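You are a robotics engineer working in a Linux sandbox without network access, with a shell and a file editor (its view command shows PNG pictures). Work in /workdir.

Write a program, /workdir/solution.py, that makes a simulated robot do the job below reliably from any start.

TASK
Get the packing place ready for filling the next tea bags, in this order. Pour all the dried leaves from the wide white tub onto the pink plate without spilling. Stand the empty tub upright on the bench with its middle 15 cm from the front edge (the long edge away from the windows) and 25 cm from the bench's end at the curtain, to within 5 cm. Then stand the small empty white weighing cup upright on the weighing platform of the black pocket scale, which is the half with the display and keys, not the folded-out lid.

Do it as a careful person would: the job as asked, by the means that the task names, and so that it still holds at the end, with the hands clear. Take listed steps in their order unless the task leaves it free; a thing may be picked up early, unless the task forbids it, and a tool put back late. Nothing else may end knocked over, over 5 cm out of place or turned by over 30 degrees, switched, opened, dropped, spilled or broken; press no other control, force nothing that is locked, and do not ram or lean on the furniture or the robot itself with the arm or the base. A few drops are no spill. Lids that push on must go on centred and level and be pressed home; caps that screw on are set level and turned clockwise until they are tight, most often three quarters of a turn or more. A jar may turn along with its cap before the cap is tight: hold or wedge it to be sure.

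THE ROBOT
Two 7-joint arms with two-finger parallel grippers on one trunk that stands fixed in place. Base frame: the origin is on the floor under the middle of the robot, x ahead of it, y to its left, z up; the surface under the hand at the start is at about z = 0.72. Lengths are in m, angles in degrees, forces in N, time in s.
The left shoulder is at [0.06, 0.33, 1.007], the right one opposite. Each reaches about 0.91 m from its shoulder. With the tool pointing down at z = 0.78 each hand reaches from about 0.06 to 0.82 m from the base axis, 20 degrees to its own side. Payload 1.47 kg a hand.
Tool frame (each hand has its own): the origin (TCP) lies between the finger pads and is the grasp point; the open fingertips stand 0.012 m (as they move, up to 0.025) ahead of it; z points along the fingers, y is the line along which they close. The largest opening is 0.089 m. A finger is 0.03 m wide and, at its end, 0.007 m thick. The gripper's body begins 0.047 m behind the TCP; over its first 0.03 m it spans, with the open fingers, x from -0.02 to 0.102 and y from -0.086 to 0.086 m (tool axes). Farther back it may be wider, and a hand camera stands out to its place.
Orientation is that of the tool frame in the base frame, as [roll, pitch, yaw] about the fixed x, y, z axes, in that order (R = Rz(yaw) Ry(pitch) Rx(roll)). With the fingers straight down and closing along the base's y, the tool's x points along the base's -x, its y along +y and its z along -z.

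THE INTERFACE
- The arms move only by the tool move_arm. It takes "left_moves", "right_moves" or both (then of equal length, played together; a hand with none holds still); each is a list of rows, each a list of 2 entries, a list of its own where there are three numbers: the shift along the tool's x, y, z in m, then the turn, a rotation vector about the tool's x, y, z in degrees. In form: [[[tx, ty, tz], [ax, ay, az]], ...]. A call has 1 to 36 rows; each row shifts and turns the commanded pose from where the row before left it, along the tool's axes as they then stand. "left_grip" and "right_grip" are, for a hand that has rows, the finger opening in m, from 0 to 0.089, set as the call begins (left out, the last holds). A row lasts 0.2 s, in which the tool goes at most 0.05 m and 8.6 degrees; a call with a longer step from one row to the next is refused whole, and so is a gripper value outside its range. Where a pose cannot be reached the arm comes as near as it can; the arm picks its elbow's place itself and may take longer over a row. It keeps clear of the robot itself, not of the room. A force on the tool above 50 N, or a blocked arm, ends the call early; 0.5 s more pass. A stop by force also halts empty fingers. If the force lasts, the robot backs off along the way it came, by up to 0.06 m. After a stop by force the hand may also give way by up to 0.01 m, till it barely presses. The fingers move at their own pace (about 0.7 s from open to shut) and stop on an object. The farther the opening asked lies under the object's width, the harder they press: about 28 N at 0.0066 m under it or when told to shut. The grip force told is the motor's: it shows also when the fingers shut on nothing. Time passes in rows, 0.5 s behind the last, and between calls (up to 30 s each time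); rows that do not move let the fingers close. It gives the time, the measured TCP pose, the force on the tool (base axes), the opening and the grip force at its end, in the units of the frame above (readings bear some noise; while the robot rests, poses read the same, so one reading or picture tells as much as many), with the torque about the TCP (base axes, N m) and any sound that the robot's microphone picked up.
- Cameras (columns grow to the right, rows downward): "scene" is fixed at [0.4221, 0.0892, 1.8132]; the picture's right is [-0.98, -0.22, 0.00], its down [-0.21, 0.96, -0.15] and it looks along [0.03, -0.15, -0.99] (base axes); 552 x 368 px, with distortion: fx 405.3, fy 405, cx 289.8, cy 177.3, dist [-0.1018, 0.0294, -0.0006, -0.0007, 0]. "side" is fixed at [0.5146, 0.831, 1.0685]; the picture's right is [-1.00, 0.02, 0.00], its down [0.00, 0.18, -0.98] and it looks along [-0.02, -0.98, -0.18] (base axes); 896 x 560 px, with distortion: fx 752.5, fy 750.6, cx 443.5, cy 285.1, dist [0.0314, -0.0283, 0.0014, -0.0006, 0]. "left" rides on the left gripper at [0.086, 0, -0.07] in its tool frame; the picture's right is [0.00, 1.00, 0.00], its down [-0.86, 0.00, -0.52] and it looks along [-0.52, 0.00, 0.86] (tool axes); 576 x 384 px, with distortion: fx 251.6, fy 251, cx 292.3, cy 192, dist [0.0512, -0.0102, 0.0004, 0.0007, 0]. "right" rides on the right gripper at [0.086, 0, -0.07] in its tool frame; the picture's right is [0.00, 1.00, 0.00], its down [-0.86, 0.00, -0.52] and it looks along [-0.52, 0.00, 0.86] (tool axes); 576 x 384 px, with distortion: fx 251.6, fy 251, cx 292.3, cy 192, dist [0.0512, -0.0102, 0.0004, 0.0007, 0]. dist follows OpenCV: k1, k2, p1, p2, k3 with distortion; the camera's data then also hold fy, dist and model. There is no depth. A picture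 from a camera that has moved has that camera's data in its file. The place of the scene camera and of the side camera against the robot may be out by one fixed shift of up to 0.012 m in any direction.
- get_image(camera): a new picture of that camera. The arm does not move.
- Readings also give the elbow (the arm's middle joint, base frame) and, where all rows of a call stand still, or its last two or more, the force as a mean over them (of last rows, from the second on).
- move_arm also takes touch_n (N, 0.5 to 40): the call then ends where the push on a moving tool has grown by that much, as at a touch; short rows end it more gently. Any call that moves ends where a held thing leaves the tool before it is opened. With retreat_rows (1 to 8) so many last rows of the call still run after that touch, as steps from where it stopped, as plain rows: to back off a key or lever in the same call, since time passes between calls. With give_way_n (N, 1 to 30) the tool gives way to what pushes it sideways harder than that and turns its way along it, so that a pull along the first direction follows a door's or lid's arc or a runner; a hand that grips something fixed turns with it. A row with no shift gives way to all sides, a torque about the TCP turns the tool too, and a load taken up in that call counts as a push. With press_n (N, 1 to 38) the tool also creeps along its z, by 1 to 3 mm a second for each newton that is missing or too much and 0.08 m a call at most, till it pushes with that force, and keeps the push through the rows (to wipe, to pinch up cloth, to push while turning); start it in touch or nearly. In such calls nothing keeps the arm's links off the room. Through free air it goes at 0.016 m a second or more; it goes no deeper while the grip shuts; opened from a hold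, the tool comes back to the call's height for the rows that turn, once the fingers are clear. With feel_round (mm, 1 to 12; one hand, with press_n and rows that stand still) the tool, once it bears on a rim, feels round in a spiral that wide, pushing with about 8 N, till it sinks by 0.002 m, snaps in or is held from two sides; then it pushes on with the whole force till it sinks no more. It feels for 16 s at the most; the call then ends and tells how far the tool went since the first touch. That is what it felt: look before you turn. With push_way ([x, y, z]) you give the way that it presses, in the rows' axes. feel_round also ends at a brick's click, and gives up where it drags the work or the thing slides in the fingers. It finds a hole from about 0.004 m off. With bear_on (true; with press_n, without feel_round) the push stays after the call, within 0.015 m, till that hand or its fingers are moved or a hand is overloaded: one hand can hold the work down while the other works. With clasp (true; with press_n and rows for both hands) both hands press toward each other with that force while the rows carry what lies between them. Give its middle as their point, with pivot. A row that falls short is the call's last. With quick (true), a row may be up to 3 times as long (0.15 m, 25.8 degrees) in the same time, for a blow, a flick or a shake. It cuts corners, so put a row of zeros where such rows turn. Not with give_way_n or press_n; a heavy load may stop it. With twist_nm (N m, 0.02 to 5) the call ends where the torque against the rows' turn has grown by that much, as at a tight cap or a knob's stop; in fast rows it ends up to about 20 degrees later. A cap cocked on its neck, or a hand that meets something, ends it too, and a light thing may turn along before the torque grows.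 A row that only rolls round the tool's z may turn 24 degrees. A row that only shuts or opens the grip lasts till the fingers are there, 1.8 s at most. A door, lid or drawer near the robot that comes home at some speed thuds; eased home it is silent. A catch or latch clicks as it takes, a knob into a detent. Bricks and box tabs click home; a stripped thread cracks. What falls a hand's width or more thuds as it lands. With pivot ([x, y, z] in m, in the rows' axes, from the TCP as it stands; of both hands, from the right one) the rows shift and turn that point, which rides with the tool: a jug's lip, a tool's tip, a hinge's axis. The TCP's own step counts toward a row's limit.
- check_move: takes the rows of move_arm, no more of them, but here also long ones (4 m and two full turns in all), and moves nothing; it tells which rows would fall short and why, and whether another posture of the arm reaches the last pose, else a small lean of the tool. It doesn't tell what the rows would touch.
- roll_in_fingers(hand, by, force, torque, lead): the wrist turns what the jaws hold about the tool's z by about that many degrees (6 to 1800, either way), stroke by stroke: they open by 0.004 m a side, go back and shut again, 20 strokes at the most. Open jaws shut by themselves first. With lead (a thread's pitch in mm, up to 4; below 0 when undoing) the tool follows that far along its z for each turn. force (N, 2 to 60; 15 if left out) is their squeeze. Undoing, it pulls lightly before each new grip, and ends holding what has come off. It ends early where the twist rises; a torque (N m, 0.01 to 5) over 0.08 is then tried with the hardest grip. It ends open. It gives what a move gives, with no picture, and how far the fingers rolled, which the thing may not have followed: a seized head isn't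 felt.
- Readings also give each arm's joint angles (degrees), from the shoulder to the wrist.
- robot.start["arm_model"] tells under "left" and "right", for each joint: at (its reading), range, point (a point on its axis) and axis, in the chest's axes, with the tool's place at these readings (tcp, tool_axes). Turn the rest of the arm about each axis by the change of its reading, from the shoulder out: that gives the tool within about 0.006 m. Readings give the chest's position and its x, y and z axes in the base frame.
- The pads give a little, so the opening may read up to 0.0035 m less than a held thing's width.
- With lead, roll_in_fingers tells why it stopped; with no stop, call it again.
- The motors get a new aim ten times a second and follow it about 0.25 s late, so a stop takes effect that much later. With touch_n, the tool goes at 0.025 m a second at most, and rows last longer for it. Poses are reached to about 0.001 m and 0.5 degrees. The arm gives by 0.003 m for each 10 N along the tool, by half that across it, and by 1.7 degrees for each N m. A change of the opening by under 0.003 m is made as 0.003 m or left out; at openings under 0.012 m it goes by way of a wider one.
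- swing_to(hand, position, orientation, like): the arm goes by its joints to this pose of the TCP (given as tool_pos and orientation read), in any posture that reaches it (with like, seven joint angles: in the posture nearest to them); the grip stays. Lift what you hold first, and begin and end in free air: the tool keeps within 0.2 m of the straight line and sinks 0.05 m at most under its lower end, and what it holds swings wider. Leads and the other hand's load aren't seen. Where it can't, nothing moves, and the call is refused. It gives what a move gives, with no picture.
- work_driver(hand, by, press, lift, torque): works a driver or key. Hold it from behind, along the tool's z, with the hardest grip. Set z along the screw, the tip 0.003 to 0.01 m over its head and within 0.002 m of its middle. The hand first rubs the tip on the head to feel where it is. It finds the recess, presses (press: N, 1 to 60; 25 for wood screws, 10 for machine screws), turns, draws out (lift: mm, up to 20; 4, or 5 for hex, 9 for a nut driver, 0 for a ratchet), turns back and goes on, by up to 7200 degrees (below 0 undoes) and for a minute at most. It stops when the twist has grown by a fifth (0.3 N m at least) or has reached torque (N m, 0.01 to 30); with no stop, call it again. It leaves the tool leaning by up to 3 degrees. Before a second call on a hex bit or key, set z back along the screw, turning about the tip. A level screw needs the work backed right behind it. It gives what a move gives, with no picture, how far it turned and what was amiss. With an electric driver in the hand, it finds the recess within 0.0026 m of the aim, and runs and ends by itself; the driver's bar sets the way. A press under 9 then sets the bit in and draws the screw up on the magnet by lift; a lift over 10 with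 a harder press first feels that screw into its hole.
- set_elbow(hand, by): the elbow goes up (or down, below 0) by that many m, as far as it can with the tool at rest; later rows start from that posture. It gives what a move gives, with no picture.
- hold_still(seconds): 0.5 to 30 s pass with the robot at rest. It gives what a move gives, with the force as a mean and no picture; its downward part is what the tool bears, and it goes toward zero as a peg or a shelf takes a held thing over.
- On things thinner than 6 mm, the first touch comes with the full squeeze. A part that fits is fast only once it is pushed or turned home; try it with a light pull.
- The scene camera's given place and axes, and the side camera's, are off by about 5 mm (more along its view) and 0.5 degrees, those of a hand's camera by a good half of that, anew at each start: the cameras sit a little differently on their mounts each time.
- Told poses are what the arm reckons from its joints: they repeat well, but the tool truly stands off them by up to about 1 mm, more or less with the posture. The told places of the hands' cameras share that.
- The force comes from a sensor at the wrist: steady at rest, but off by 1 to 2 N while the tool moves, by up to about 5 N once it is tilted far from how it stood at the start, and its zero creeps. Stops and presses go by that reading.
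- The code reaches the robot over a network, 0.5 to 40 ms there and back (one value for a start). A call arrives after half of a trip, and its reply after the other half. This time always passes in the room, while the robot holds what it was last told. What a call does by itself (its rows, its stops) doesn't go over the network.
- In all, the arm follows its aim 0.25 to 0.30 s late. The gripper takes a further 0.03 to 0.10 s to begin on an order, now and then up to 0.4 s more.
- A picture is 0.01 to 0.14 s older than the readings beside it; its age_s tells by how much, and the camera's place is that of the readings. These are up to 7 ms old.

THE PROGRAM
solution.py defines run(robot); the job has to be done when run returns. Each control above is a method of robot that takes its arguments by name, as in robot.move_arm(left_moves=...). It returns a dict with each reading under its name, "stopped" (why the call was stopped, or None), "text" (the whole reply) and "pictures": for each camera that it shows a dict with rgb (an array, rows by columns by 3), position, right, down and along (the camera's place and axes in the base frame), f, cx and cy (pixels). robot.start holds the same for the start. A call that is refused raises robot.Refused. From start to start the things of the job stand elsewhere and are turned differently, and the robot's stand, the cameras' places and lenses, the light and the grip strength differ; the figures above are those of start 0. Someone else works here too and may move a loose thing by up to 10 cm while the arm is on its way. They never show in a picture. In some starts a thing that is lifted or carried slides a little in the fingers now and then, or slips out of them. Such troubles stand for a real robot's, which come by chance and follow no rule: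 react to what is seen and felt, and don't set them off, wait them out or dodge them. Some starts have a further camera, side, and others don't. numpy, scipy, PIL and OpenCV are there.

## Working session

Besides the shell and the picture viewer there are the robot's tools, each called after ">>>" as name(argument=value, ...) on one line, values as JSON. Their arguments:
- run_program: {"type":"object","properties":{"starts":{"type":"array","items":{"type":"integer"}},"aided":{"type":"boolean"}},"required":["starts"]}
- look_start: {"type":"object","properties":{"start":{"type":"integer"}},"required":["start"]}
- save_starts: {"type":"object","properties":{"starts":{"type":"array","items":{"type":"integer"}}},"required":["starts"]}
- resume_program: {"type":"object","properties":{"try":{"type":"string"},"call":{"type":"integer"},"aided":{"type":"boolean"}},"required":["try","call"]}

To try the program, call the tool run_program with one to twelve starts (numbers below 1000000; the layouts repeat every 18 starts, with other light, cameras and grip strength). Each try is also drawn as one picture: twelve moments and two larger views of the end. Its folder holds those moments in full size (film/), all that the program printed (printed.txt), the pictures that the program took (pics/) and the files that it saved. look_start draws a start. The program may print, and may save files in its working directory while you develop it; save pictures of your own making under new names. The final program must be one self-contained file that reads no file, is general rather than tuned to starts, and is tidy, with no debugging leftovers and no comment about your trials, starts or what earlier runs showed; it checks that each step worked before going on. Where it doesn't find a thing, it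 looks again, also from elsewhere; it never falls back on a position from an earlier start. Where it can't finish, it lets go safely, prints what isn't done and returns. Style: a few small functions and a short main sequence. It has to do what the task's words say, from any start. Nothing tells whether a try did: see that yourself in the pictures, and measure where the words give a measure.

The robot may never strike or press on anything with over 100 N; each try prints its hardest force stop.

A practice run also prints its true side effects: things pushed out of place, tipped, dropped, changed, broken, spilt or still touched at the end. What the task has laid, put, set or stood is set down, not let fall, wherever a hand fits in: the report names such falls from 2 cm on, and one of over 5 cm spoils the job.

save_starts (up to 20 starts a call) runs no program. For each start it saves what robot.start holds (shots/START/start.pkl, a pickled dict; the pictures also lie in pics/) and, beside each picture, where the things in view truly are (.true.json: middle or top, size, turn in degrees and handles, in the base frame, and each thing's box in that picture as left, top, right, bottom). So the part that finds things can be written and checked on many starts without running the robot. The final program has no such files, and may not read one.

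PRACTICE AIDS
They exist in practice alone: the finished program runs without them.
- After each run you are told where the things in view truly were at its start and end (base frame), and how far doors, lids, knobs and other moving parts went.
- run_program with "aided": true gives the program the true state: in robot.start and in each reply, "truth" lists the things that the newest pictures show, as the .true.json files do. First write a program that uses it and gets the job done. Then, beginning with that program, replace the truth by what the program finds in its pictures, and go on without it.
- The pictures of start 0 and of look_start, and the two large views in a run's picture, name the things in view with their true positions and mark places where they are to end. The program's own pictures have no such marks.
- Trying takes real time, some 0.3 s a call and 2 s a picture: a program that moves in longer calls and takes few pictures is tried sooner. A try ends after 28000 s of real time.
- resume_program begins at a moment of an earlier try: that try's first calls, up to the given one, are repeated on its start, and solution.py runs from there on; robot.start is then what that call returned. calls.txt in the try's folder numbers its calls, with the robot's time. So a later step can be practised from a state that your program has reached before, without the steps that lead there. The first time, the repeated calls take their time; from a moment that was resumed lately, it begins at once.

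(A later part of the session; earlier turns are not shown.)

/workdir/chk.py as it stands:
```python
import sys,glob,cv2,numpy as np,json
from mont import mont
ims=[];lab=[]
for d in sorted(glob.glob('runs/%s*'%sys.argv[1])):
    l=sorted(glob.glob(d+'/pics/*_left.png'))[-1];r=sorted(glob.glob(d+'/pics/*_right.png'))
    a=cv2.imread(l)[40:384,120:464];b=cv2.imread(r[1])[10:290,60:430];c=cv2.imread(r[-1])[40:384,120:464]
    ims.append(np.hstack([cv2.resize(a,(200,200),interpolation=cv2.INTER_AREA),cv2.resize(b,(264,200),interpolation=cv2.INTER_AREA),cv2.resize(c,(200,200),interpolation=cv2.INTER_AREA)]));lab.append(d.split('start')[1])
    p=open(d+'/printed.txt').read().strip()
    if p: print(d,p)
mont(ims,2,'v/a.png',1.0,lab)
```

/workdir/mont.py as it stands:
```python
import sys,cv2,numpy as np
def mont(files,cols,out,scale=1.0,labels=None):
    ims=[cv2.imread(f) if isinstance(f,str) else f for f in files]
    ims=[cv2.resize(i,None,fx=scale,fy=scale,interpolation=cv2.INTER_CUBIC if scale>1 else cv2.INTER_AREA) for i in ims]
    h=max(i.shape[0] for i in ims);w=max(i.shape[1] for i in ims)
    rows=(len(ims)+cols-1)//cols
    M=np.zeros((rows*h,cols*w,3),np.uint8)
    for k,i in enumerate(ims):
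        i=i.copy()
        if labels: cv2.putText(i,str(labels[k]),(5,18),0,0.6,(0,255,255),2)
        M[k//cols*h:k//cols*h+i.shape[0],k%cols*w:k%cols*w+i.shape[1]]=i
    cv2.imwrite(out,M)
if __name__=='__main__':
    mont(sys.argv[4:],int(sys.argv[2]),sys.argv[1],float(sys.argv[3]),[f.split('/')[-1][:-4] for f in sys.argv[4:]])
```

>>> run_program(starts=[4032,4033,4034,4035,4036,4037,4038,4039,4040])

```text
start 4032: the program ran to its end; ended at 95 s after 60 calls; force stops 0; side effects: none; picture: runs/038_start4032/film.png
truly, at the start (base frame, m): leaf tub middle [0.476, 0.033, 0.748], turned 121.0 degrees; plastic plate middle [0.815, 0.01, 0.734], turned -90.0 degrees; packing bench top [0.635, -0.31, 0.72], turned -90.0 degrees; weighing cup middle [0.355, -0.223, 0.738], turned -98.0 degrees; scale platform top [0.789, -0.178, 0.74], turned 14.0 degrees; crimping iron jaw middle [0.651, -0.143, 0.735], turned to 16.0 degrees (shut 16.0, open 0.0); dried leaf middle [0.624, -0.074, 0.724], turned 45.0 degrees; dried leaf middle [0.636, -0.062, 0.724], turned 8.0 degrees; mini crimping iron middle [0.682, -0.162, 0.735], turned 93.0 degrees; unsealed tea bag middle [0.649, 0.013, 0.725], its own corners [[0.671, 0.053, 0.726], [0.617, 0.046, 0.726], [0.627, -0.024, 0.725], [0.681, -0.016, 0.725]], 100% lying open
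truly, at the end (base frame, m): leaf tub middle [0.433, 0.099, 0.748], turned 119.0 degrees; plastic plate middle [0.815, 0.01, 0.734], turned -90.0 degrees; packing bench top [0.635, -0.31, 0.72], turned -90.0 degrees; weighing cup middle [0.79, -0.177, 0.758], turned -52.0 degrees; scale platform top [0.789, -0.178, 0.74], turned 14.0 degrees; pocket scale middle [0.79, -0.191, 0.732], turned 14.0 degrees; crimping iron switch middle [0.689, -0.181, 0.747], slid to 0.007 (shut 0.0, open 0.007); scale tare key middle [0.814, -0.211, 0.737], slid to -0.0 (shut 0.0, open 0.002); scale power key middle [0.817, -0.221, 0.737], slid to -0.0 (shut 0.0, open 0.002); scale lid middle [0.849, -0.177, 0.739], turned to 180.0 degrees (shut 0.0, open 180.0); mini crimping iron middle [0.682, -0.162, 0.735], turned 93.0 degrees; crimping iron jaw middle [0.651, -0.143, 0.735], turned to 16.0 degrees (shut 16.0, open 0.0); dried leaf middle [0.872, -0.229, 0.724], turned -60.0 degrees; dry stalk middle [0.797, -0.291, 0.724], turned -90.0 degrees; dried leaf middle [0.789, -0.309, 0.724], turned 10.0 degrees; plastic spoon middle [0.819, -0.025, 0.73], turned 71.0 degrees
truly, parts that move: crimping iron jaw turns from 16 (shut) to 0 (open) degrees: 16 at the start, 16 to 16 on the way, 16 at the end; scale lid turns from 0 (shut) to 180 (open) degrees: 180 at the start, 180 to 180 on the way, 180 at the end; crimping iron switch slides from 0 (shut) to 7 (open) mm: 7 at the start, 7 to 7 on the way, 7 at the end; scale tare key slides from 0 (shut) to 2 (open) mm: -0 at the start, -0 to -0 on the way, -0 at the end; scale power key slides from 0 (shut) to 2 (open) mm: -0 at the start, -0 to -0 on the way, -0 at the end

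start 4033: the program ran to its end; ended at 98 s after 60 calls; force stops 0; side effects: none; picture: runs/038_start4033/film.png
truly, at the start (base frame, m): leaf tub middle [0.302, -0.174, 0.748], turned -25.0 degrees; plastic plate middle [0.765, 0.01, 0.734], turned -90.0 degrees; packing bench top [0.585, -0.31, 0.72], turned -90.0 degrees; weighing cup middle [0.417, -0.399, 0.738], turned -146.0 degrees; scale platform top [0.751, -0.189, 0.74], turned -31.0 degrees; crimping iron jaw middle [0.601, -0.143, 0.735], turned to 16.0 degrees (shut 16.0, open 0.0); leaf sack middle [0.727, -0.457, 0.908], turned -90.0 degrees; mini crimping iron middle [0.632, -0.162, 0.735], turned 93.0 degrees; dried leaf middle [0.574, -0.074, 0.724], turned 45.0 degrees; dried leaf middle [0.586, -0.062, 0.724], turned 8.0 degrees; scale power key middle [0.74, -0.24, 0.737], slid to -0.0 (shut 0.0, open 0.002); scale tare key middle [0.746, -0.23, 0.737], slid to -0.0 (shut 0.0, open 0.002); unsealed tea bag middle [0.599, 0.013, 0.725], its own corners [[0.621, 0.053, 0.726], [0.567, 0.046, 0.726], [0.577, -0.024, 0.725], [0.631, -0.016, 0.725]], 100% lying open; pocket scale middle [0.742, -0.2, 0.732], turned -31.0 degrees
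truly, at the end (base frame, m): leaf tub middle [0.38, 0.101, 0.748], turned -26.0 degrees; plastic plate middle [0.765, 0.01, 0.734], turned -90.0 degrees; packing bench top [0.585, -0.31, 0.72], turned -90.0 degrees; weighing cup middle [0.75, -0.188, 0.758], turned -86.0 degrees; scale platform top [0.751, -0.189, 0.74], turned -31.0 degrees; pocket scale middle [0.742, -0.2, 0.732], turned -31.0 degrees; scale tare key middle [0.746, -0.23, 0.737], slid to -0.0 (shut 0.0, open 0.002); scale power key middle [0.74, -0.24, 0.737], slid to -0.0 (shut 0.0, open 0.002); crimping iron switch middle [0.639, -0.181, 0.747], slid to 0.007 (shut 0.0, open 0.007); scale lid middle [0.794, -0.231, 0.739], turned to 180.0 degrees (shut 0.0, open 180.0); mini crimping iron middle [0.632, -0.162, 0.735], turned 93.0 degrees; crimping iron jaw middle [0.601, -0.143, 0.735], turned to 16.0 degrees (shut 16.0, open 0.0); dry stalk middle [0.747, -0.291, 0.724], turned -90.0 degrees; dried leaf middle [0.739, -0.309, 0.724], turned 10.0 degrees; plastic spoon middle [0.769, -0.025, 0.73], turned 71.0 degrees; dried leaf middle [0.586, -0.062, 0.724], turned 8.0 degrees
truly, parts that move: crimping iron jaw turns from 16 (shut) to 0 (open) degrees: 16 at the start, 16 to 16 on the way, 16 at the end; scale power key slides from 0 (shut) to 2 (open) mm: -0 at the start, -0 to -0 on the way, -0 at the end; scale tare key slides from 0 (shut) to 2 (open) mm: -0 at the start, -0 to -0 on the way, -0 at the end; crimping iron switch slides from 0 (shut) to 7 (open) mm: 7 at the start, 7 to 7 on the way, 7 at the end; scale lid turns from 0 (shut) to 180 (open) degrees: 180 at the start, 180 to 180 on the way, 180 at the end

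start 4034: the program ran to its end; ended at 95 s after 60 calls; force stops 0; side effects: none; picture: runs/038_start4034/film.png
truly, at the start (base frame, m): leaf tub middle [0.466, 0.257, 0.748], turned 96.0 degrees; plastic plate middle [0.765, 0.06, 0.734], turned -90.0 degrees; packing bench top [0.585, -0.26, 0.72], turned -90.0 degrees; weighing cup middle [0.406, -0.251, 0.738], turned 138.0 degrees; scale platform top [0.849, -0.224, 0.74], turned -99.0 degrees; crimping iron jaw middle [0.601, -0.093, 0.735], turned to 16.0 degrees (shut 16.0, open 0.0); mini crimping iron middle [0.632, -0.112, 0.735], turned 93.0 degrees; dried leaf middle [0.574, -0.024, 0.724], turned 45.0 degrees; dried leaf middle [0.586, -0.012, 0.724], turned 8.0 degrees; leaf sack middle [0.727, -0.407, 0.908], turned -90.0 degrees; unsealed tea bag middle [0.599, 0.063, 0.725], its own corners [[0.621, 0.103, 0.726], [0.567, 0.096, 0.726], [0.577, 0.026, 0.725], [0.631, 0.034, 0.725]], 100% lying open
truly, at the end (base frame, m): leaf tub middle [0.387, 0.147, 0.748], turned 99.0 degrees; plastic plate middle [0.765, 0.06, 0.734], turned -90.0 degrees; packing bench top [0.585, -0.26, 0.72], turned -90.0 degrees; weighing cup middle [0.85, -0.222, 0.758], turned 168.0 degrees; scale platform top [0.849, -0.224, 0.74], turned -99.0 degrees; scale tare key middle [0.809, -0.235, 0.737], slid to -0.0 (shut 0.0, open 0.002); scale power key middle [0.798, -0.234, 0.737], slid to -0.0 (shut 0.0, open 0.002); pocket scale middle [0.836, -0.22, 0.732], turned -99.0 degrees; dried leaf middle [0.822, -0.179, 0.724], turned -60.0 degrees; scale lid middle [0.827, -0.28, 0.739], turned to 180.0 degrees (shut 0.0, open 180.0); dry stalk middle [0.747, -0.241, 0.724], turned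 -90.0 degrees; dried leaf middle [0.739, -0.259, 0.724], turned 10.0 degrees; filter bag pack middle [0.959, -0.12, 0.739], turned -85.0 degrees; leaf sack middle [0.727, -0.407, 0.908], turned -90.0 degrees; empty plastic bag middle [0.888, -0.35, 0.73], its own corners [[0.832, -0.316, 0.728], [0.847, -0.393, 0.729], [0.947, -0.384, 0.732], [0.916, -0.307, 0.729]], 95% lying open; kraft pouch middle [0.982, -0.206, 0.728], its own corners [[1.04, -0.248, 0.728], [1.043, -0.168, 0.728], [0.928, -0.164, 0.728], [0.925, -0.244, 0.728]], 100% lying open
truly, parts that move: crimping iron jaw turns from 16 (shut) to 0 (open) degrees: 16 at the start, 16 to 16 on the way, 16 at the end; crimping iron switch slides from 0 (shut) to 7 (open) mm: 7 at the start, 7 to 7 on the way, 7 at the end; scale power key slides from 0 (shut) to 2 (open) mm: -0 at the start, -0 to -0 on the way, -0 at the end; scale tare key slides from 0 (shut) to 2 (open) mm: -0 at the start, -0 to -0 on the way, -0 at the end; scale lid turns from 0 (shut) to 180 (open) degrees: 180 at the start, 180 to 180 on the way, 180 at the end

start 4035: the program ran to its end; ended at 98 s after 60 calls; force stops 0; side effects: none; picture: runs/038_start4035/film.png
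truly, at the start (base frame, m): leaf tub middle [0.339, 0.178, 0.748], turned -26.0 degrees; plastic plate middle [0.765, 0.06, 0.734], turned -90.0 degrees; packing bench top [0.585, -0.26, 0.72], turned -90.0 degrees; weighing cup middle [0.317, -0.224, 0.738], turned 68.0 degrees; scale platform top [0.493, -0.12, 0.737], turned 69.0 degrees; dried leaf middle [0.645, 0.298, 0.724], turned 15.0 degrees; unsealed tea bag middle [0.599, 0.063, 0.725], its own corners [[0.621, 0.103, 0.726], [0.567, 0.096, 0.726], [0.577, 0.026, 0.725], [0.631, 0.034, 0.725]], 100% lying open; pocket scale middle [0.505, -0.127, 0.728], turned 69.0 degrees; scale lid middle [0.527, -0.07, 0.735], turned to 180.0 degrees (shut 0.0, open 180.0); scale tare key middle [0.534, -0.118, 0.734], slid to -0.0 (shut 0.0, open 0.002); scale power key middle [0.545, -0.122, 0.734], slid to -0.0 (shut 0.0, open 0.002); dried leaf middle [0.721, 0.304, 0.724], turned -28.0 degrees; dried leaf middle [0.586, -0.012, 0.724], turned 8.0 degrees; dried leaf middle [0.574, -0.024, 0.724], turned 45.0 degrees; crimping iron jaw middle [0.601, -0.093, 0.735], turned to 16.0 degrees (shut 16.0, open 0.0)
truly, at the end (base frame, m): leaf tub middle [0.384, 0.151, 0.748], turned -22.0 degrees; plastic plate middle [0.765, 0.06, 0.734], turned -90.0 degrees; packing bench top [0.585, -0.26, 0.72], turned -90.0 degrees; weighing cup middle [0.492, -0.118, 0.755], turned 129.0 degrees; scale platform top [0.493, -0.12, 0.737], turned 69.0 degrees; pocket scale middle [0.505, -0.127, 0.728], turned 69.0 degrees; scale lid middle [0.527, -0.07, 0.735], turned to 180.0 degrees (shut 0.0, open 180.0); scale tare key middle [0.534, -0.118, 0.734], slid to -0.0 (shut 0.0, open 0.002); scale power key middle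 [0.545, -0.122, 0.734], slid to -0.0 (shut 0.0, open 0.002); crimping iron jaw middle [0.601, -0.093, 0.735], turned to 16.0 degrees (shut 16.0, open 0.0); dried leaf middle [0.574, -0.024, 0.724], turned 45.0 degrees; dried leaf middle [0.586, -0.012, 0.724], turned 8.0 degrees; crimping iron switch middle [0.639, -0.131, 0.747], slid to 0.007 (shut 0.0, open 0.007); mini crimping iron middle [0.632, -0.112, 0.735], turned 93.0 degrees; unsealed tea bag middle [0.599, 0.063, 0.725], its own corners [[0.621, 0.103, 0.726], [0.567, 0.096, 0.726], [0.577, 0.026, 0.725], [0.631, 0.034, 0.725]], 100% lying open; plastic spoon middle [0.769, 0.025, 0.73], turned 71.0 degrees
truly, parts that move: scale lid turns from 0 (shut) to 180 (open) degrees: 180 at the start, 180 to 180 on the way, 180 at the end; scale tare key slides from 0 (shut) to 2 (open) mm: -0 at the start, -0 to -0 on the way, -0 at the end; scale power key slides from 0 (shut) to 2 (open) mm: -0 at the start, -0 to -0 on the way, -0 at the end; crimping iron jaw turns from 16 (shut) to 0 (open) degrees: 16 at the start, 16 to 16 on the way, 16 at the end; crimping iron switch slides from 0 (shut) to 7 (open) mm: 7 at the start, 7 to 7 on the way, 7 at the end

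start 4036: the program ran to its end; ended at 94 s after 60 calls; force stops 0; side effects: none; picture: runs/038_start4036/film.png
truly, at the start (base frame, m): leaf tub middle [0.49, 0.267, 0.748], turned 136.0 degrees; plastic plate middle [0.765, 0.06, 0.734], turned -90.0 degrees; packing bench top [0.585, -0.26, 0.72], turned -90.0 degrees; weighing cup middle [0.46, -0.094, 0.738], turned -139.0 degrees; scale platform top [0.77, -0.144, 0.74], turned -4.0 degrees; unsealed tea bag middle [0.599, 0.063, 0.725], its own corners [[0.621, 0.103, 0.726], [0.567, 0.096, 0.726], [0.577, 0.026, 0.725], [0.631, 0.034, 0.725]], 100% lying open; crimping iron jaw middle [0.601, -0.093, 0.735], turned to 16.0 degrees (shut 16.0, open 0.0); dried leaf middle [0.574, -0.024, 0.724], turned 45.0 degrees; dried leaf middle [0.586, -0.012, 0.724], turned 8.0 degrees; mini crimping iron middle [0.632, -0.112, 0.735], turned 93.0 degrees
truly, at the end (base frame, m): leaf tub middle [0.378, 0.155, 0.748], turned 137.0 degrees; plastic plate middle [0.765, 0.06, 0.734], turned -90.0 degrees; packing bench top [0.585, -0.26, 0.72], turned -90.0 degrees; weighing cup middle [0.77, -0.142, 0.758], turned -139.0 degrees; scale platform top [0.77, -0.144, 0.74], turned -4.0 degrees; pocket scale middle [0.767, -0.157, 0.732], turned -4.0 degrees; scale tare key middle [0.784, -0.183, 0.737], slid to -0.0 (shut 0.0, open 0.002); scale power key middle [0.784, -0.194, 0.737], slid to -0.0 (shut 0.0, open 0.002); scale lid middle [0.828, -0.161, 0.739], turned to 180.0 degrees (shut 0.0, open 180.0); crimping iron switch middle [0.639, -0.131, 0.747], slid to 0.007 (shut 0.0, open 0.007); mini crimping iron middle [0.632, -0.112, 0.735], turned 93.0 degrees; dry stalk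 middle [0.747, -0.241, 0.724], turned -90.0 degrees; dried leaf middle [0.739, -0.259, 0.724], turned 10.0 degrees; crimping iron jaw middle [0.601, -0.093, 0.735], turned to 16.0 degrees (shut 16.0, open 0.0); plastic spoon middle [0.769, 0.025, 0.73], turned 71.0 degrees; dried leaf middle [0.918, -0.072, 0.724], turned -125.0 degrees
truly, parts that move: crimping iron jaw turns from 16 (shut) to 0 (open) degrees: 16 at the start, 16 to 16 on the way, 16 at the end; scale tare key slides from 0 (shut) to 2 (open) mm: -0 at the start, -0 to -0 on the way, -0 at the end; scale power key slides from 0 (shut) to 2 (open) mm: -0 at the start, -0 to -0 on the way, -0 at the end; scale lid turns from 0 (shut) to 180 (open) degrees: 180 at the start, 180 to 180 on the way, 180 at the end; crimping iron switch slides from 0 (shut) to 7 (open) mm: 7 at the start, 7 to 7 on the way, 7 at the end

start 4037: the program ran to its end; ended at 104 s after 71 calls; force stops 0; side effects: none; picture: runs/038_start4037/film.png
truly, at the start (base frame, m): leaf tub middle [0.528, 0.223, 0.748], turned 20.0 degrees; plastic plate middle [0.815, 0.06, 0.734], turned -90.0 degrees; packing bench top [0.635, -0.26, 0.72], turned -90.0 degrees; weighing cup middle [0.578, -0.059, 0.738], turned 180.0 degrees; scale platform top [0.857, -0.236, 0.74], turned 106.0 degrees; crimping iron jaw middle [0.651, -0.093, 0.735], turned to 16.0 degrees (shut 16.0, open 0.0); dried leaf middle [0.624, -0.024, 0.724], turned 45.0 degrees; mini crimping iron middle [0.682, -0.112, 0.735], turned 93.0 degrees
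truly, at the end (base frame, m): leaf tub middle [0.433, 0.151, 0.748], turned 17.0 degrees; plastic plate middle [0.815, 0.06, 0.734], turned -90.0 degrees; packing bench top [0.635, -0.26, 0.72], turned -90.0 degrees; weighing cup middle [0.856, -0.236, 0.758], turned 178.0 degrees; scale platform top [0.857, -0.236, 0.74], turned 106.0 degrees; scale lid middle [0.853, -0.176, 0.739], turned to 180.0 degrees (shut 0.0, open 180.0); scale tare key middle [0.888, -0.209, 0.737], slid to -0.0 (shut 0.0, open 0.002); pocket scale middle [0.87, -0.234, 0.732], turned 106.0 degrees; dry stalk middle [0.797, -0.241, 0.724], turned -90.0 degrees; scale power key middle [0.899, -0.206, 0.737], slid to -0.0 (shut 0.0, open 0.002); dried leaf middle [0.789, -0.259, 0.724], turned 10.0 degrees; leaf sack middle [0.777, -0.407, 0.908], turned -90.0 degrees; mini crimping iron middle [0.682, -0.112, 0.735], turned 93.0 degrees; empty plastic bag middle [0.938, -0.35, 0.73], its own corners [[0.882, -0.316, 0.728], [0.897, -0.393, 0.729], [0.997, -0.384, 0.732], [0.966, -0.307, 0.73]], 95% lying open; filter bag pack middle [1.009, -0.12, 0.739], turned -85.0 degrees; crimping iron jaw middle [0.651, -0.093, 0.735], turned to 16.0 degrees (shut 16.0, open 0.0)
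truly, parts that move: crimping iron jaw turns from 16 (shut) to 0 (open) degrees: 16 at the start, 16 to 16 on the way, 16 at the end; crimping iron switch slides from 0 (shut) to 7 (open) mm: 7 at the start, 7 to 7 on the way, 7 at the end; scale lid turns from 0 (shut) to 180 (open) degrees: 180 at the start, 180 to 180 on the way, 180 at the end; scale tare key slides from 0 (shut) to 2 (open) mm: -0 at the start, -0 to -0 on the way, -0 at the end; scale power key slides from 0 (shut) to 2 (open) mm: -0 at the start, -0 to -0 on the way, -0 at the end

start 4038: the program ran to its end; ended at 95 s after 60 calls; force stops 0; side effects: none; picture: runs/038_start4038/film.png
truly, at the start (base frame, m): leaf tub middle [0.375, 0.164, 0.748], turned 162.0 degrees; plastic plate middle [0.815, 0.06, 0.734], turned -90.0 degrees; packing bench top [0.635, -0.26, 0.72], turned -90.0 degrees; weighing cup middle [0.336, -0.094, 0.738], turned -166.0 degrees; scale platform top [0.777, -0.12, 0.74], turned -96.0 degrees; crimping iron jaw middle [0.651, -0.093, 0.735], turned to 16.0 degrees (shut 16.0, open 0.0); unsealed tea bag middle [0.649, 0.063, 0.725], its own corners [[0.671, 0.103, 0.726], [0.617, 0.096, 0.726], [0.627, 0.026, 0.725], [0.681, 0.034, 0.725]], 100% lying open; dried leaf middle [0.624, -0.024, 0.724], turned 45.0 degrees; mini crimping iron middle [0.682, -0.112, 0.735], turned 93.0 degrees; dried leaf middle [0.636, -0.012, 0.724], turned 8.0 degrees; scale power key middle [0.726, -0.132, 0.737], slid to -0.0 (shut 0.0, open 0.002)
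truly, at the end (base frame, m): leaf tub middle [0.431, 0.148, 0.748], turned 162.0 degrees; plastic plate middle [0.815, 0.06, 0.734], turned -90.0 degrees; packing bench top [0.635, -0.26, 0.72], turned -90.0 degrees; weighing cup middle [0.776, -0.12, 0.758], turned -156.0 degrees; scale platform top [0.777, -0.12, 0.74], turned -96.0 degrees; scale tare key middle [0.737, -0.133, 0.737], slid to -0.0 (shut 0.0, open 0.002); scale power key middle [0.726, -0.132, 0.737], slid to -0.0 (shut 0.0, open 0.002); crimping iron switch middle [0.689, -0.131, 0.747], slid to 0.007 (shut 0.0, open 0.007); pocket scale middle [0.764, -0.117, 0.732], turned -96.0 degrees; scale lid middle [0.758, -0.177, 0.739], turned to 180.0 degrees (shut 0.0, open 180.0); mini crimping iron middle [0.682, -0.112, 0.735], turned 93.0 degrees; crimping iron jaw middle [0.651, -0.093, 0.735], turned to 16.0 degrees (shut 16.0, open 0.0); dried leaf middle [0.872, -0.179, 0.724], turned -60.0 degrees; dry stalk middle [0.797, -0.241, 0.724], turned -90.0 degrees; dried leaf middle [0.636, -0.012, 0.724], turned 8.0 degrees; dried leaf middle [0.624, -0.024, 0.724], turned 45.0 degrees
truly, parts that move: crimping iron jaw turns from 16 (shut) to 0 (open) degrees: 16 at the start, 16 to 16 on the way, 16 at the end; scale power key slides from 0 (shut) to 2 (open) mm: -0 at the start, -0 to -0 on the way, -0 at the end; scale tare key slides from 0 (shut) to 2 (open) mm: -0 at the start, -0 to -0 on the way, -0 at the end; scale lid turns from 0 (shut) to 180 (open) degrees: 180 at the start, 180 to 180 on the way, 180 at the end; crimping iron switch slides from 0 (shut) to 7 (open) mm: 7 at the start, 7 to 7 on the way, 7 at the end

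start 4039: the program ran to its end; ended at 119 s after 80 calls; force stops 0; side effects: none; picture: runs/038_start4039/film.png
truly, at the start (base frame, m): leaf tub middle [0.392, -0.039, 0.748], turned -153.0 degrees; plastic plate middle [0.815, 0.01, 0.734], turned -90.0 degrees; packing bench top [0.635, -0.31, 0.72], turned -90.0 degrees; weighing cup middle [0.504, -0.288, 0.738], turned -47.0 degrees; scale platform top [0.752, -0.172, 0.74], turned 6.0 degrees
truly, at the end (base frame, m): leaf tub middle [0.432, 0.098, 0.748], turned -153.0 degrees; plastic plate middle [0.815, 0.01, 0.734], turned -90.0 degrees; packing bench top [0.635, -0.31, 0.72], turned -90.0 degrees; weighing cup middle [0.752, -0.17, 0.758], turned -16.0 degrees; scale platform top [0.752, -0.172, 0.74], turned 6.0 degrees; crimping iron switch middle [0.689, -0.181, 0.747], slid to 0.007 (shut 0.0, open 0.007); mini crimping iron middle [0.682, -0.162, 0.735], turned 93.0 degrees; pocket scale middle [0.751, -0.185, 0.732], turned 6.0 degrees; scale tare key middle [0.772, -0.208, 0.737], slid to -0.0 (shut 0.0, open 0.002); scale power key middle [0.774, -0.219, 0.737], slid to -0.0 (shut 0.0, open 0.002); scale lid middle [0.812, -0.179, 0.739], turned to 180.0 degrees (shut 0.0, open 180.0); crimping iron jaw middle [0.651, -0.143, 0.735], turned to 16.0 degrees (shut 16.0, open 0.0); dried leaf middle [0.636, -0.062, 0.724], turned 8.0 degrees; dried leaf middle [0.624, -0.074, 0.724], turned 45.0 degrees; dry stalk middle [0.797, -0.291, 0.724], turned -90.0 degrees; dried leaf middle [0.872, -0.229, 0.724], turned -60.0 degrees
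truly, parts that move: crimping iron jaw turns from 16 (shut) to 0 (open) degrees: 16 at the start, 16 to 16 on the way, 16 at the end; scale lid turns from 0 (shut) to 180 (open) degrees: 180 at the start, 180 to 180 on the way, 180 at the end; scale tare key slides from 0 (shut) to 2 (open) mm: -0 at the start, -0 to -0 on the way, -0 at the end; scale power key slides from 0 (shut) to 2 (open) mm: -0 at the start, -0 to -0 on the way, -0 at the end; crimping iron switch slides from 0 (shut) to 7 (open) mm: 7 at the start, 7 to 7 on the way, 7 at the end

start 4040: the program ran to its end; ended at 99 s after 60 calls; force stops 0; side effects: none; picture: runs/038_start4040/film.png
truly, at the start (base frame, m): leaf tub middle [0.398, -0.194, 0.748], turned 46.0 degrees; plastic plate middle [0.765, 0.01, 0.734], turned -90.0 degrees; packing bench top [0.585, -0.31, 0.72], turned -90.0 degrees; weighing cup middle [0.254, -0.13, 0.738], turned 89.0 degrees; scale platform top [0.752, -0.205, 0.74], turned -82.0 degrees; unsealed tea bag middle [0.599, 0.013, 0.725], its own corners [[0.621, 0.053, 0.726], [0.567, 0.046, 0.726], [0.577, -0.024, 0.725], [0.631, -0.016, 0.725]], 100% lying open; dried leaf middle [0.586, -0.062, 0.724], turned 8.0 degrees; dried leaf middle [0.574, -0.074, 0.724], turned 45.0 degrees; dried leaf middle [0.652, 0.194, 0.724], turned -15.0 degrees; dried leaf middle [0.645, 0.248, 0.724], turned 15.0 degrees; crimping iron jaw middle [0.601, -0.143, 0.735], turned to 16.0 degrees (shut 16.0, open 0.0); mini crimping iron middle [0.632, -0.162, 0.735], turned 93.0 degrees; dried leaf middle [0.721, 0.254, 0.724], turned -28.0 degrees
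truly, at the end (base frame, m): leaf tub middle [0.385, 0.098, 0.748], turned 112.0 degrees; plastic plate middle [0.765, 0.01, 0.734], turned -90.0 degrees; packing bench top [0.585, -0.31, 0.72], turned -90.0 degrees; weighing cup middle [0.752, -0.206, 0.758], turned 125.0 degrees; scale platform top [0.752, -0.205, 0.74], turned -82.0 degrees; scale tare key middle [0.717, -0.228, 0.737], slid to -0.0 (shut 0.0, open 0.002); scale power key middle [0.706, -0.229, 0.737], slid to -0.0 (shut 0.0, open 0.002); pocket scale middle [0.739, -0.205, 0.732], turned -82.0 degrees; crimping iron switch middle [0.639, -0.181, 0.747], slid to 0.007 (shut 0.0, open 0.007); scale lid middle [0.748, -0.265, 0.739], turned to 180.0 degrees (shut 0.0, open 180.0); mini crimping iron middle [0.632, -0.162, 0.735], turned 93.0 degrees; dried leaf middle [0.822, -0.229, 0.724], turned -60.0 degrees; dried leaf middle [0.739, -0.309, 0.724], turned 10.0 degrees; crimping iron jaw middle [0.601, -0.143, 0.735], turned to 16.0 degrees (shut 16.0, open 0.0); plastic spoon middle [0.769, -0.025, 0.73], turned 71.0 degrees; dried leaf middle [0.586, -0.062, 0.724], turned 8.0 degrees
truly, parts that move: crimping iron jaw turns from 16 (shut) to 0 (open) degrees: 16 at the start, 16 to 16 on the way, 16 at the end; crimping iron switch slides from 0 (shut) to 7 (open) mm: 7 at the start, 7 to 7 on the way, 7 at the end; scale power key slides from 0 (shut) to 2 (open) mm: -0 at the start, -0 to -0 on the way, -0 at the end; scale tare key slides from 0 (shut) to 2 (open) mm: -0 at the start, -0 to -0 on the way, -0 at the end; scale lid turns from 0 (shut) to 180 (open) degrees: 180 at the start, 180 to 180 on the way, 180 at the end
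```

```bash
cd /workdir && python3 chk.py 038 && cp v/a.png v/b.png && python3 chk.py 037
```

```text
(no output)
```

View /workdir/v/a.png

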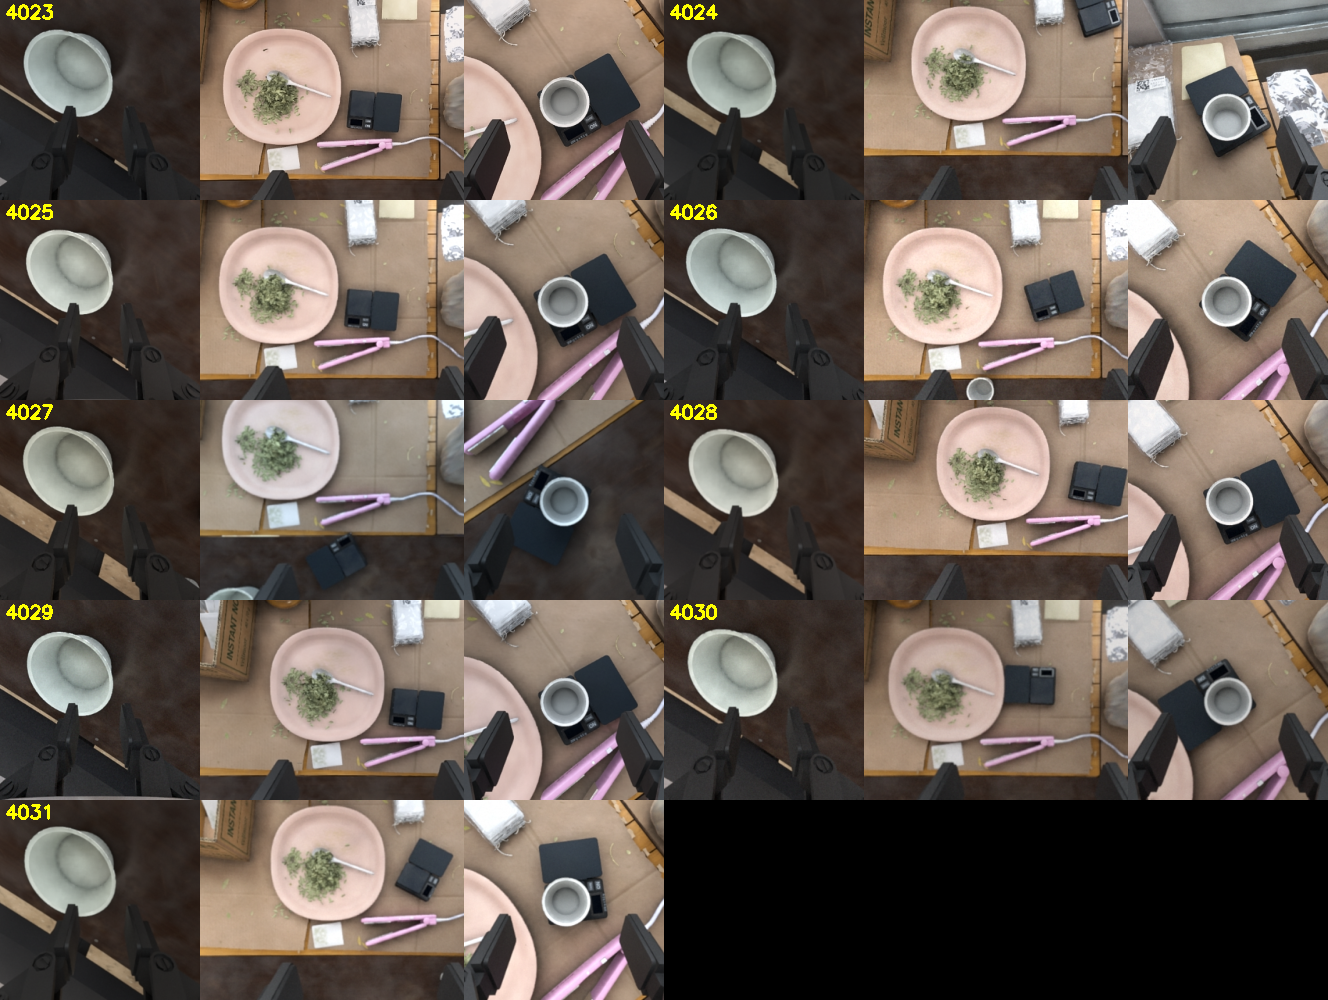

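View /workdir/v/b.png

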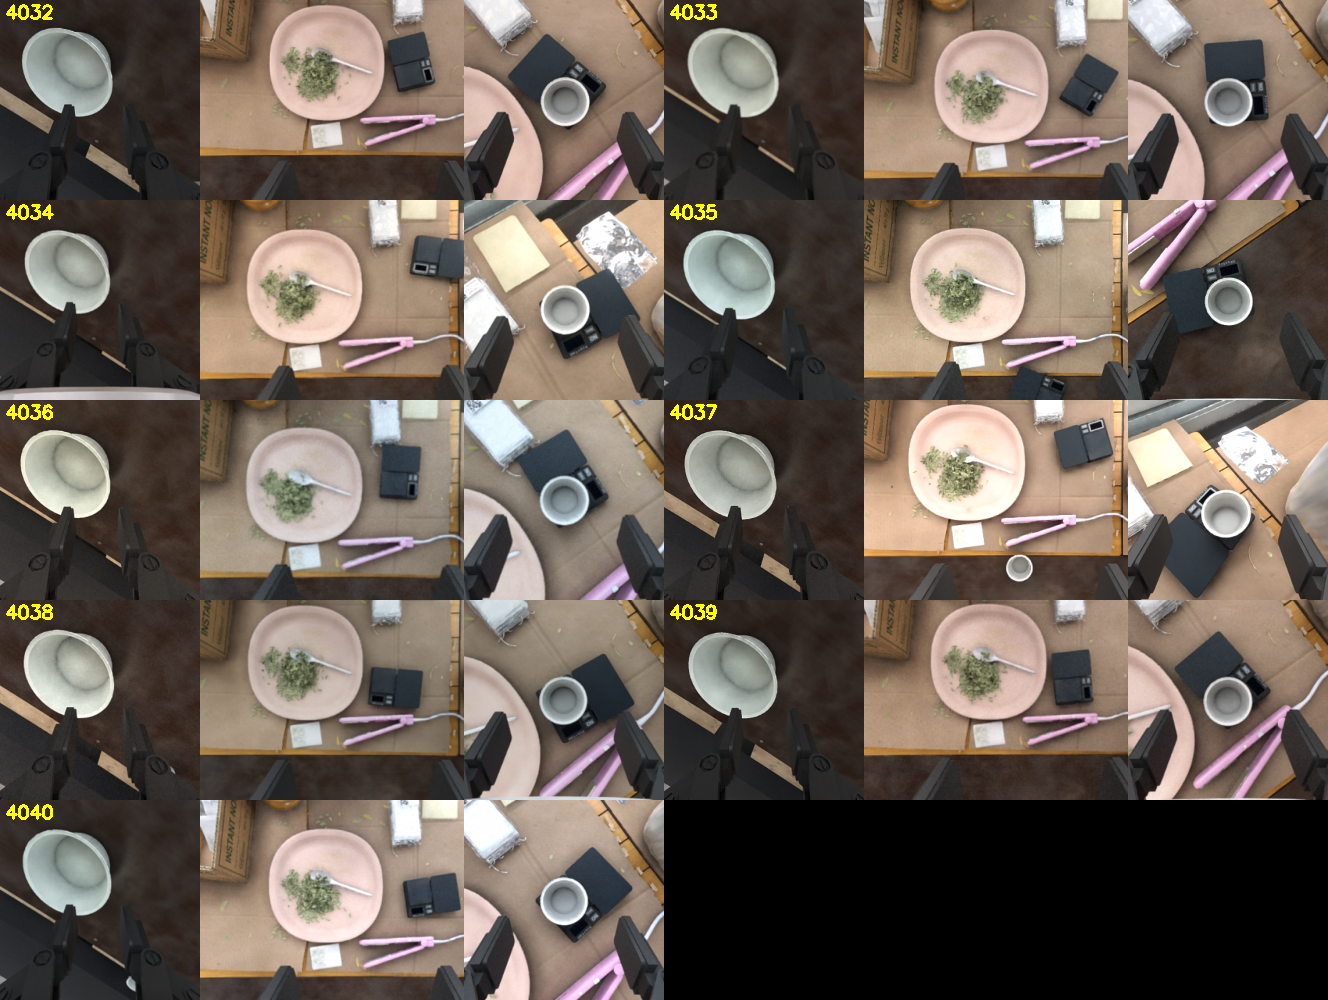

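```bash
cd /workdir && for s in 037_start4024 037_start4023 037_start4025 037_start4030 037_start4031 038_start4037 038_start4039; do echo -n "$s: "; awk '{printf "%s", ($4=="get_image")?"I":($4=="move_arm")?"m":($4=="swing_to")?"S":"e"}' runs/$s/calls.txt; echo; done; python3 - <<'EOF'
import glob,cv2,numpy as np
from mont import mont
for out,runs in (('v/a.png',['037_start4025','038_start4039']),('v/b.png',['037_start4031','038_start4037','037_start4023','037_start4030'])):
    ims=[];lab=[]
    for r in runs:
        fs=[f for f in sorted(glob.glob('runs/%s/pics/*.png'%r)) if '/000_' not in f][2:]
        if r[-4:] in ('4023','4030','4031','4037'): pass
        for f in fs: ims.append(cv2.resize(cv2.imread(f),(168,112),interpolation=cv2.INTER_AREA));lab.append(r[-2:]+':'+f.split('/')[-1][:5])
        while len(ims)%9: ims.append(np.zeros((112,168,3),np.uint8));lab.append('')
    mont(ims,9,out,1.0,lab)
EOF
```

```text
037_start4024: SSISISISmmImImImmImIemememmImmmmImSSISISmmImImImmImImImmmmIm
037_start4023: SSISISISmmImImImmImIemememmImmmmImSSISISmmImImImImImmImImImmmmIm
037_start4025: SSISISISmmImImImmImIemememmImmSISISmmImImImImImImmImmmmImSSISISmmImImImmImImImmmmIm
037_start4030: SSISISISmmImImImmImIemememmImmmmImSSISISmmImImImImImImmImImImmmmIm
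037_start4031: SSISISISmmImImImmImIemememmImmmmImSSISISmmImImSISISmmImImImmImImImmmmIm
038_start4037: SSISISISmmImImImmImIemememmImmmmImSSISISmmImImSISISmmImImImmImImImmmmIm
038_start4039: SSISISISmmImImImmImIemememmImmmmImSSISISmmImImImmImmSImSISISmmImImImmImImImmmmIm
```

View /workdir/v/a.png

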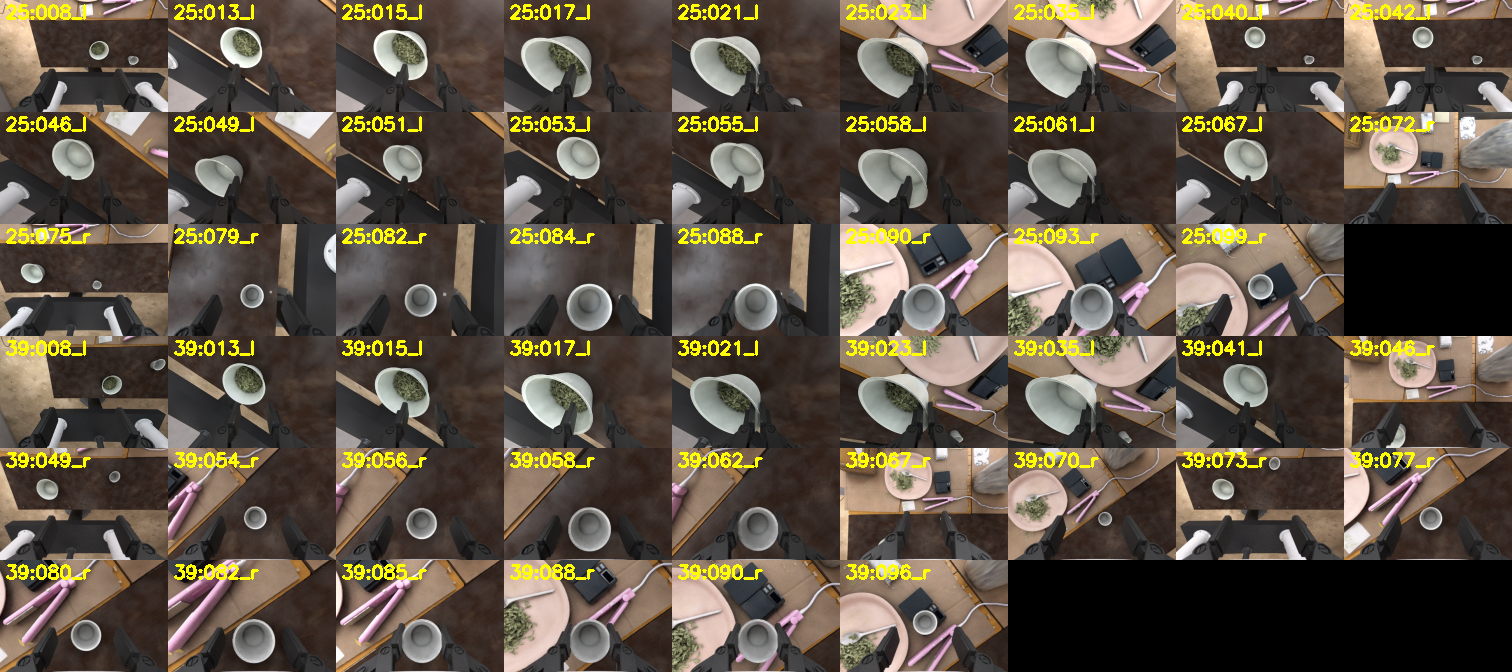

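View /workdir/v/b.png

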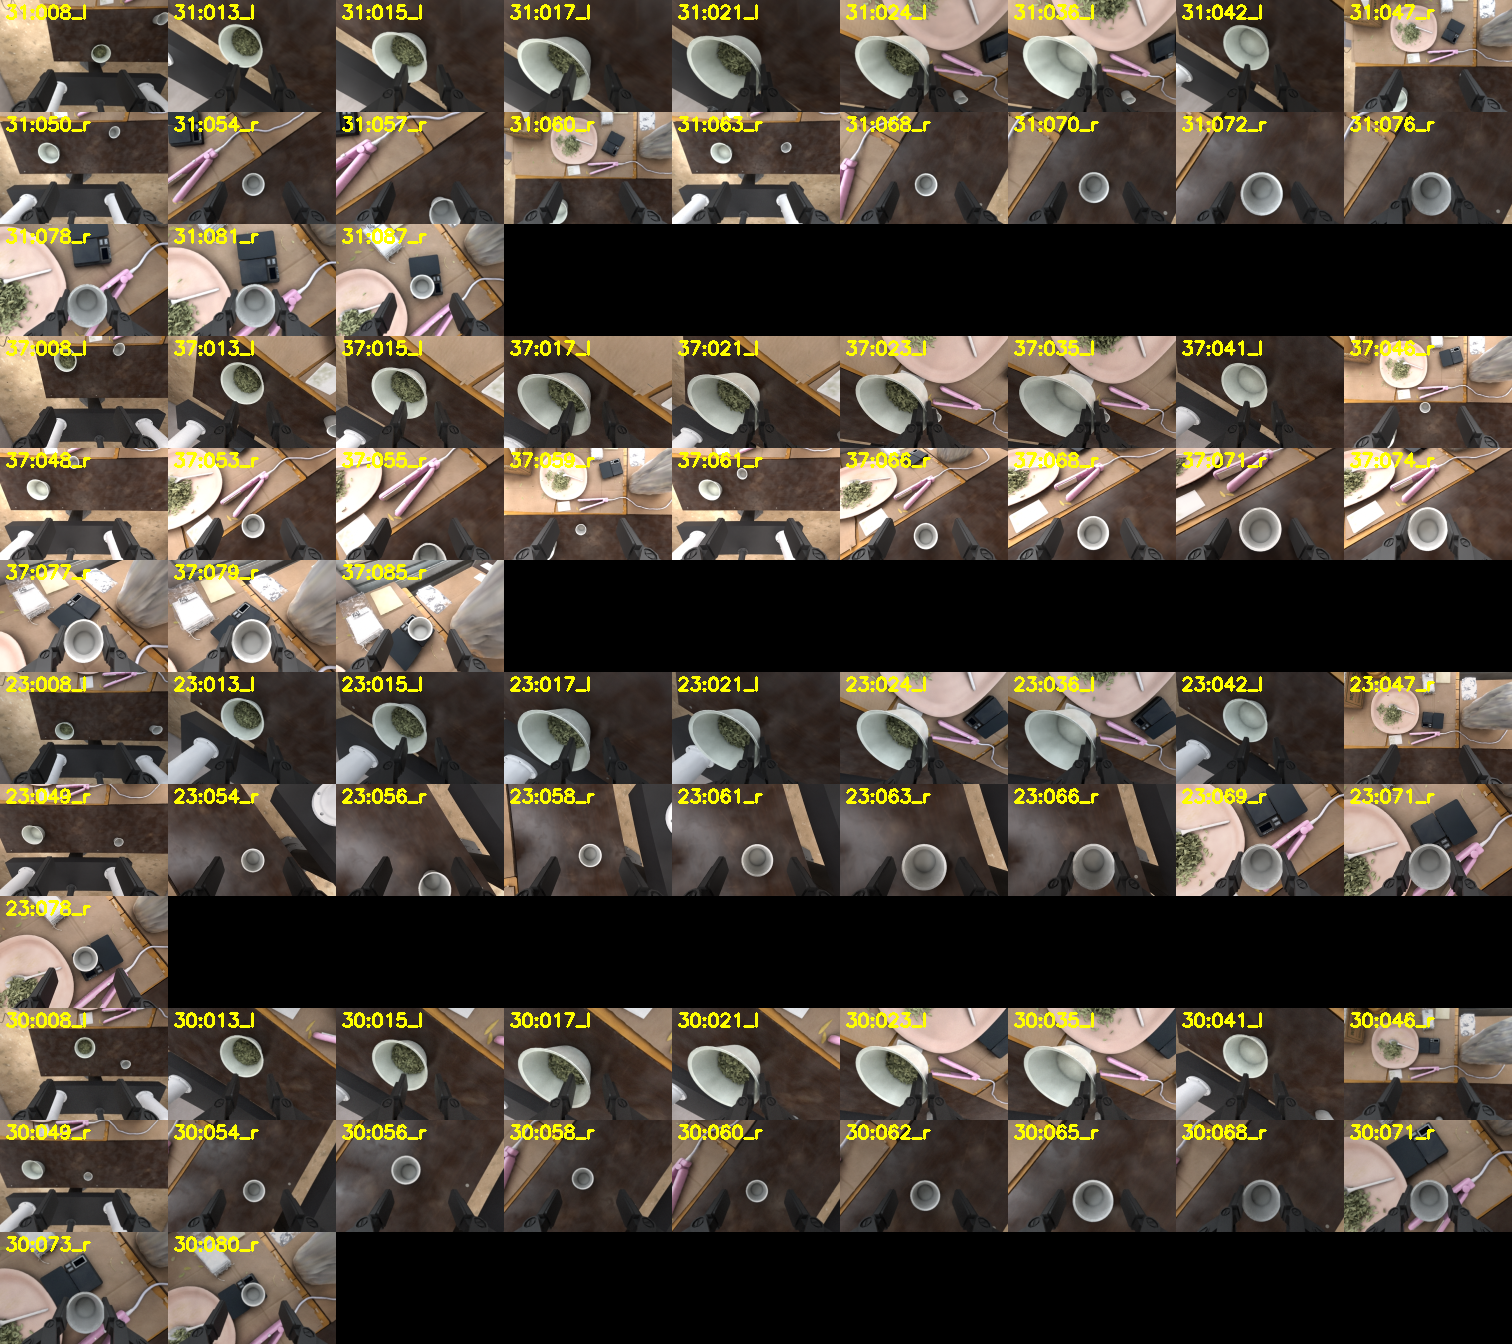

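```bash
cd /workdir && for d in runs/037* runs/038*; do cmp -s solution.py $d/solution.py || echo "differs $d"; done; cat runs/037*/printed.txt runs/038*/printed.txt | wc -c; grep -nE "open\(|imread|pickle|truth|sleep|print\(" solution.py; python3 -c "import solution; print('imports ok')"
```

```text
0
621:        print(f"Stopped: {problem}. Not done: {'; '.join(to_do) or 'raise the hand'}.")
imports ok
```

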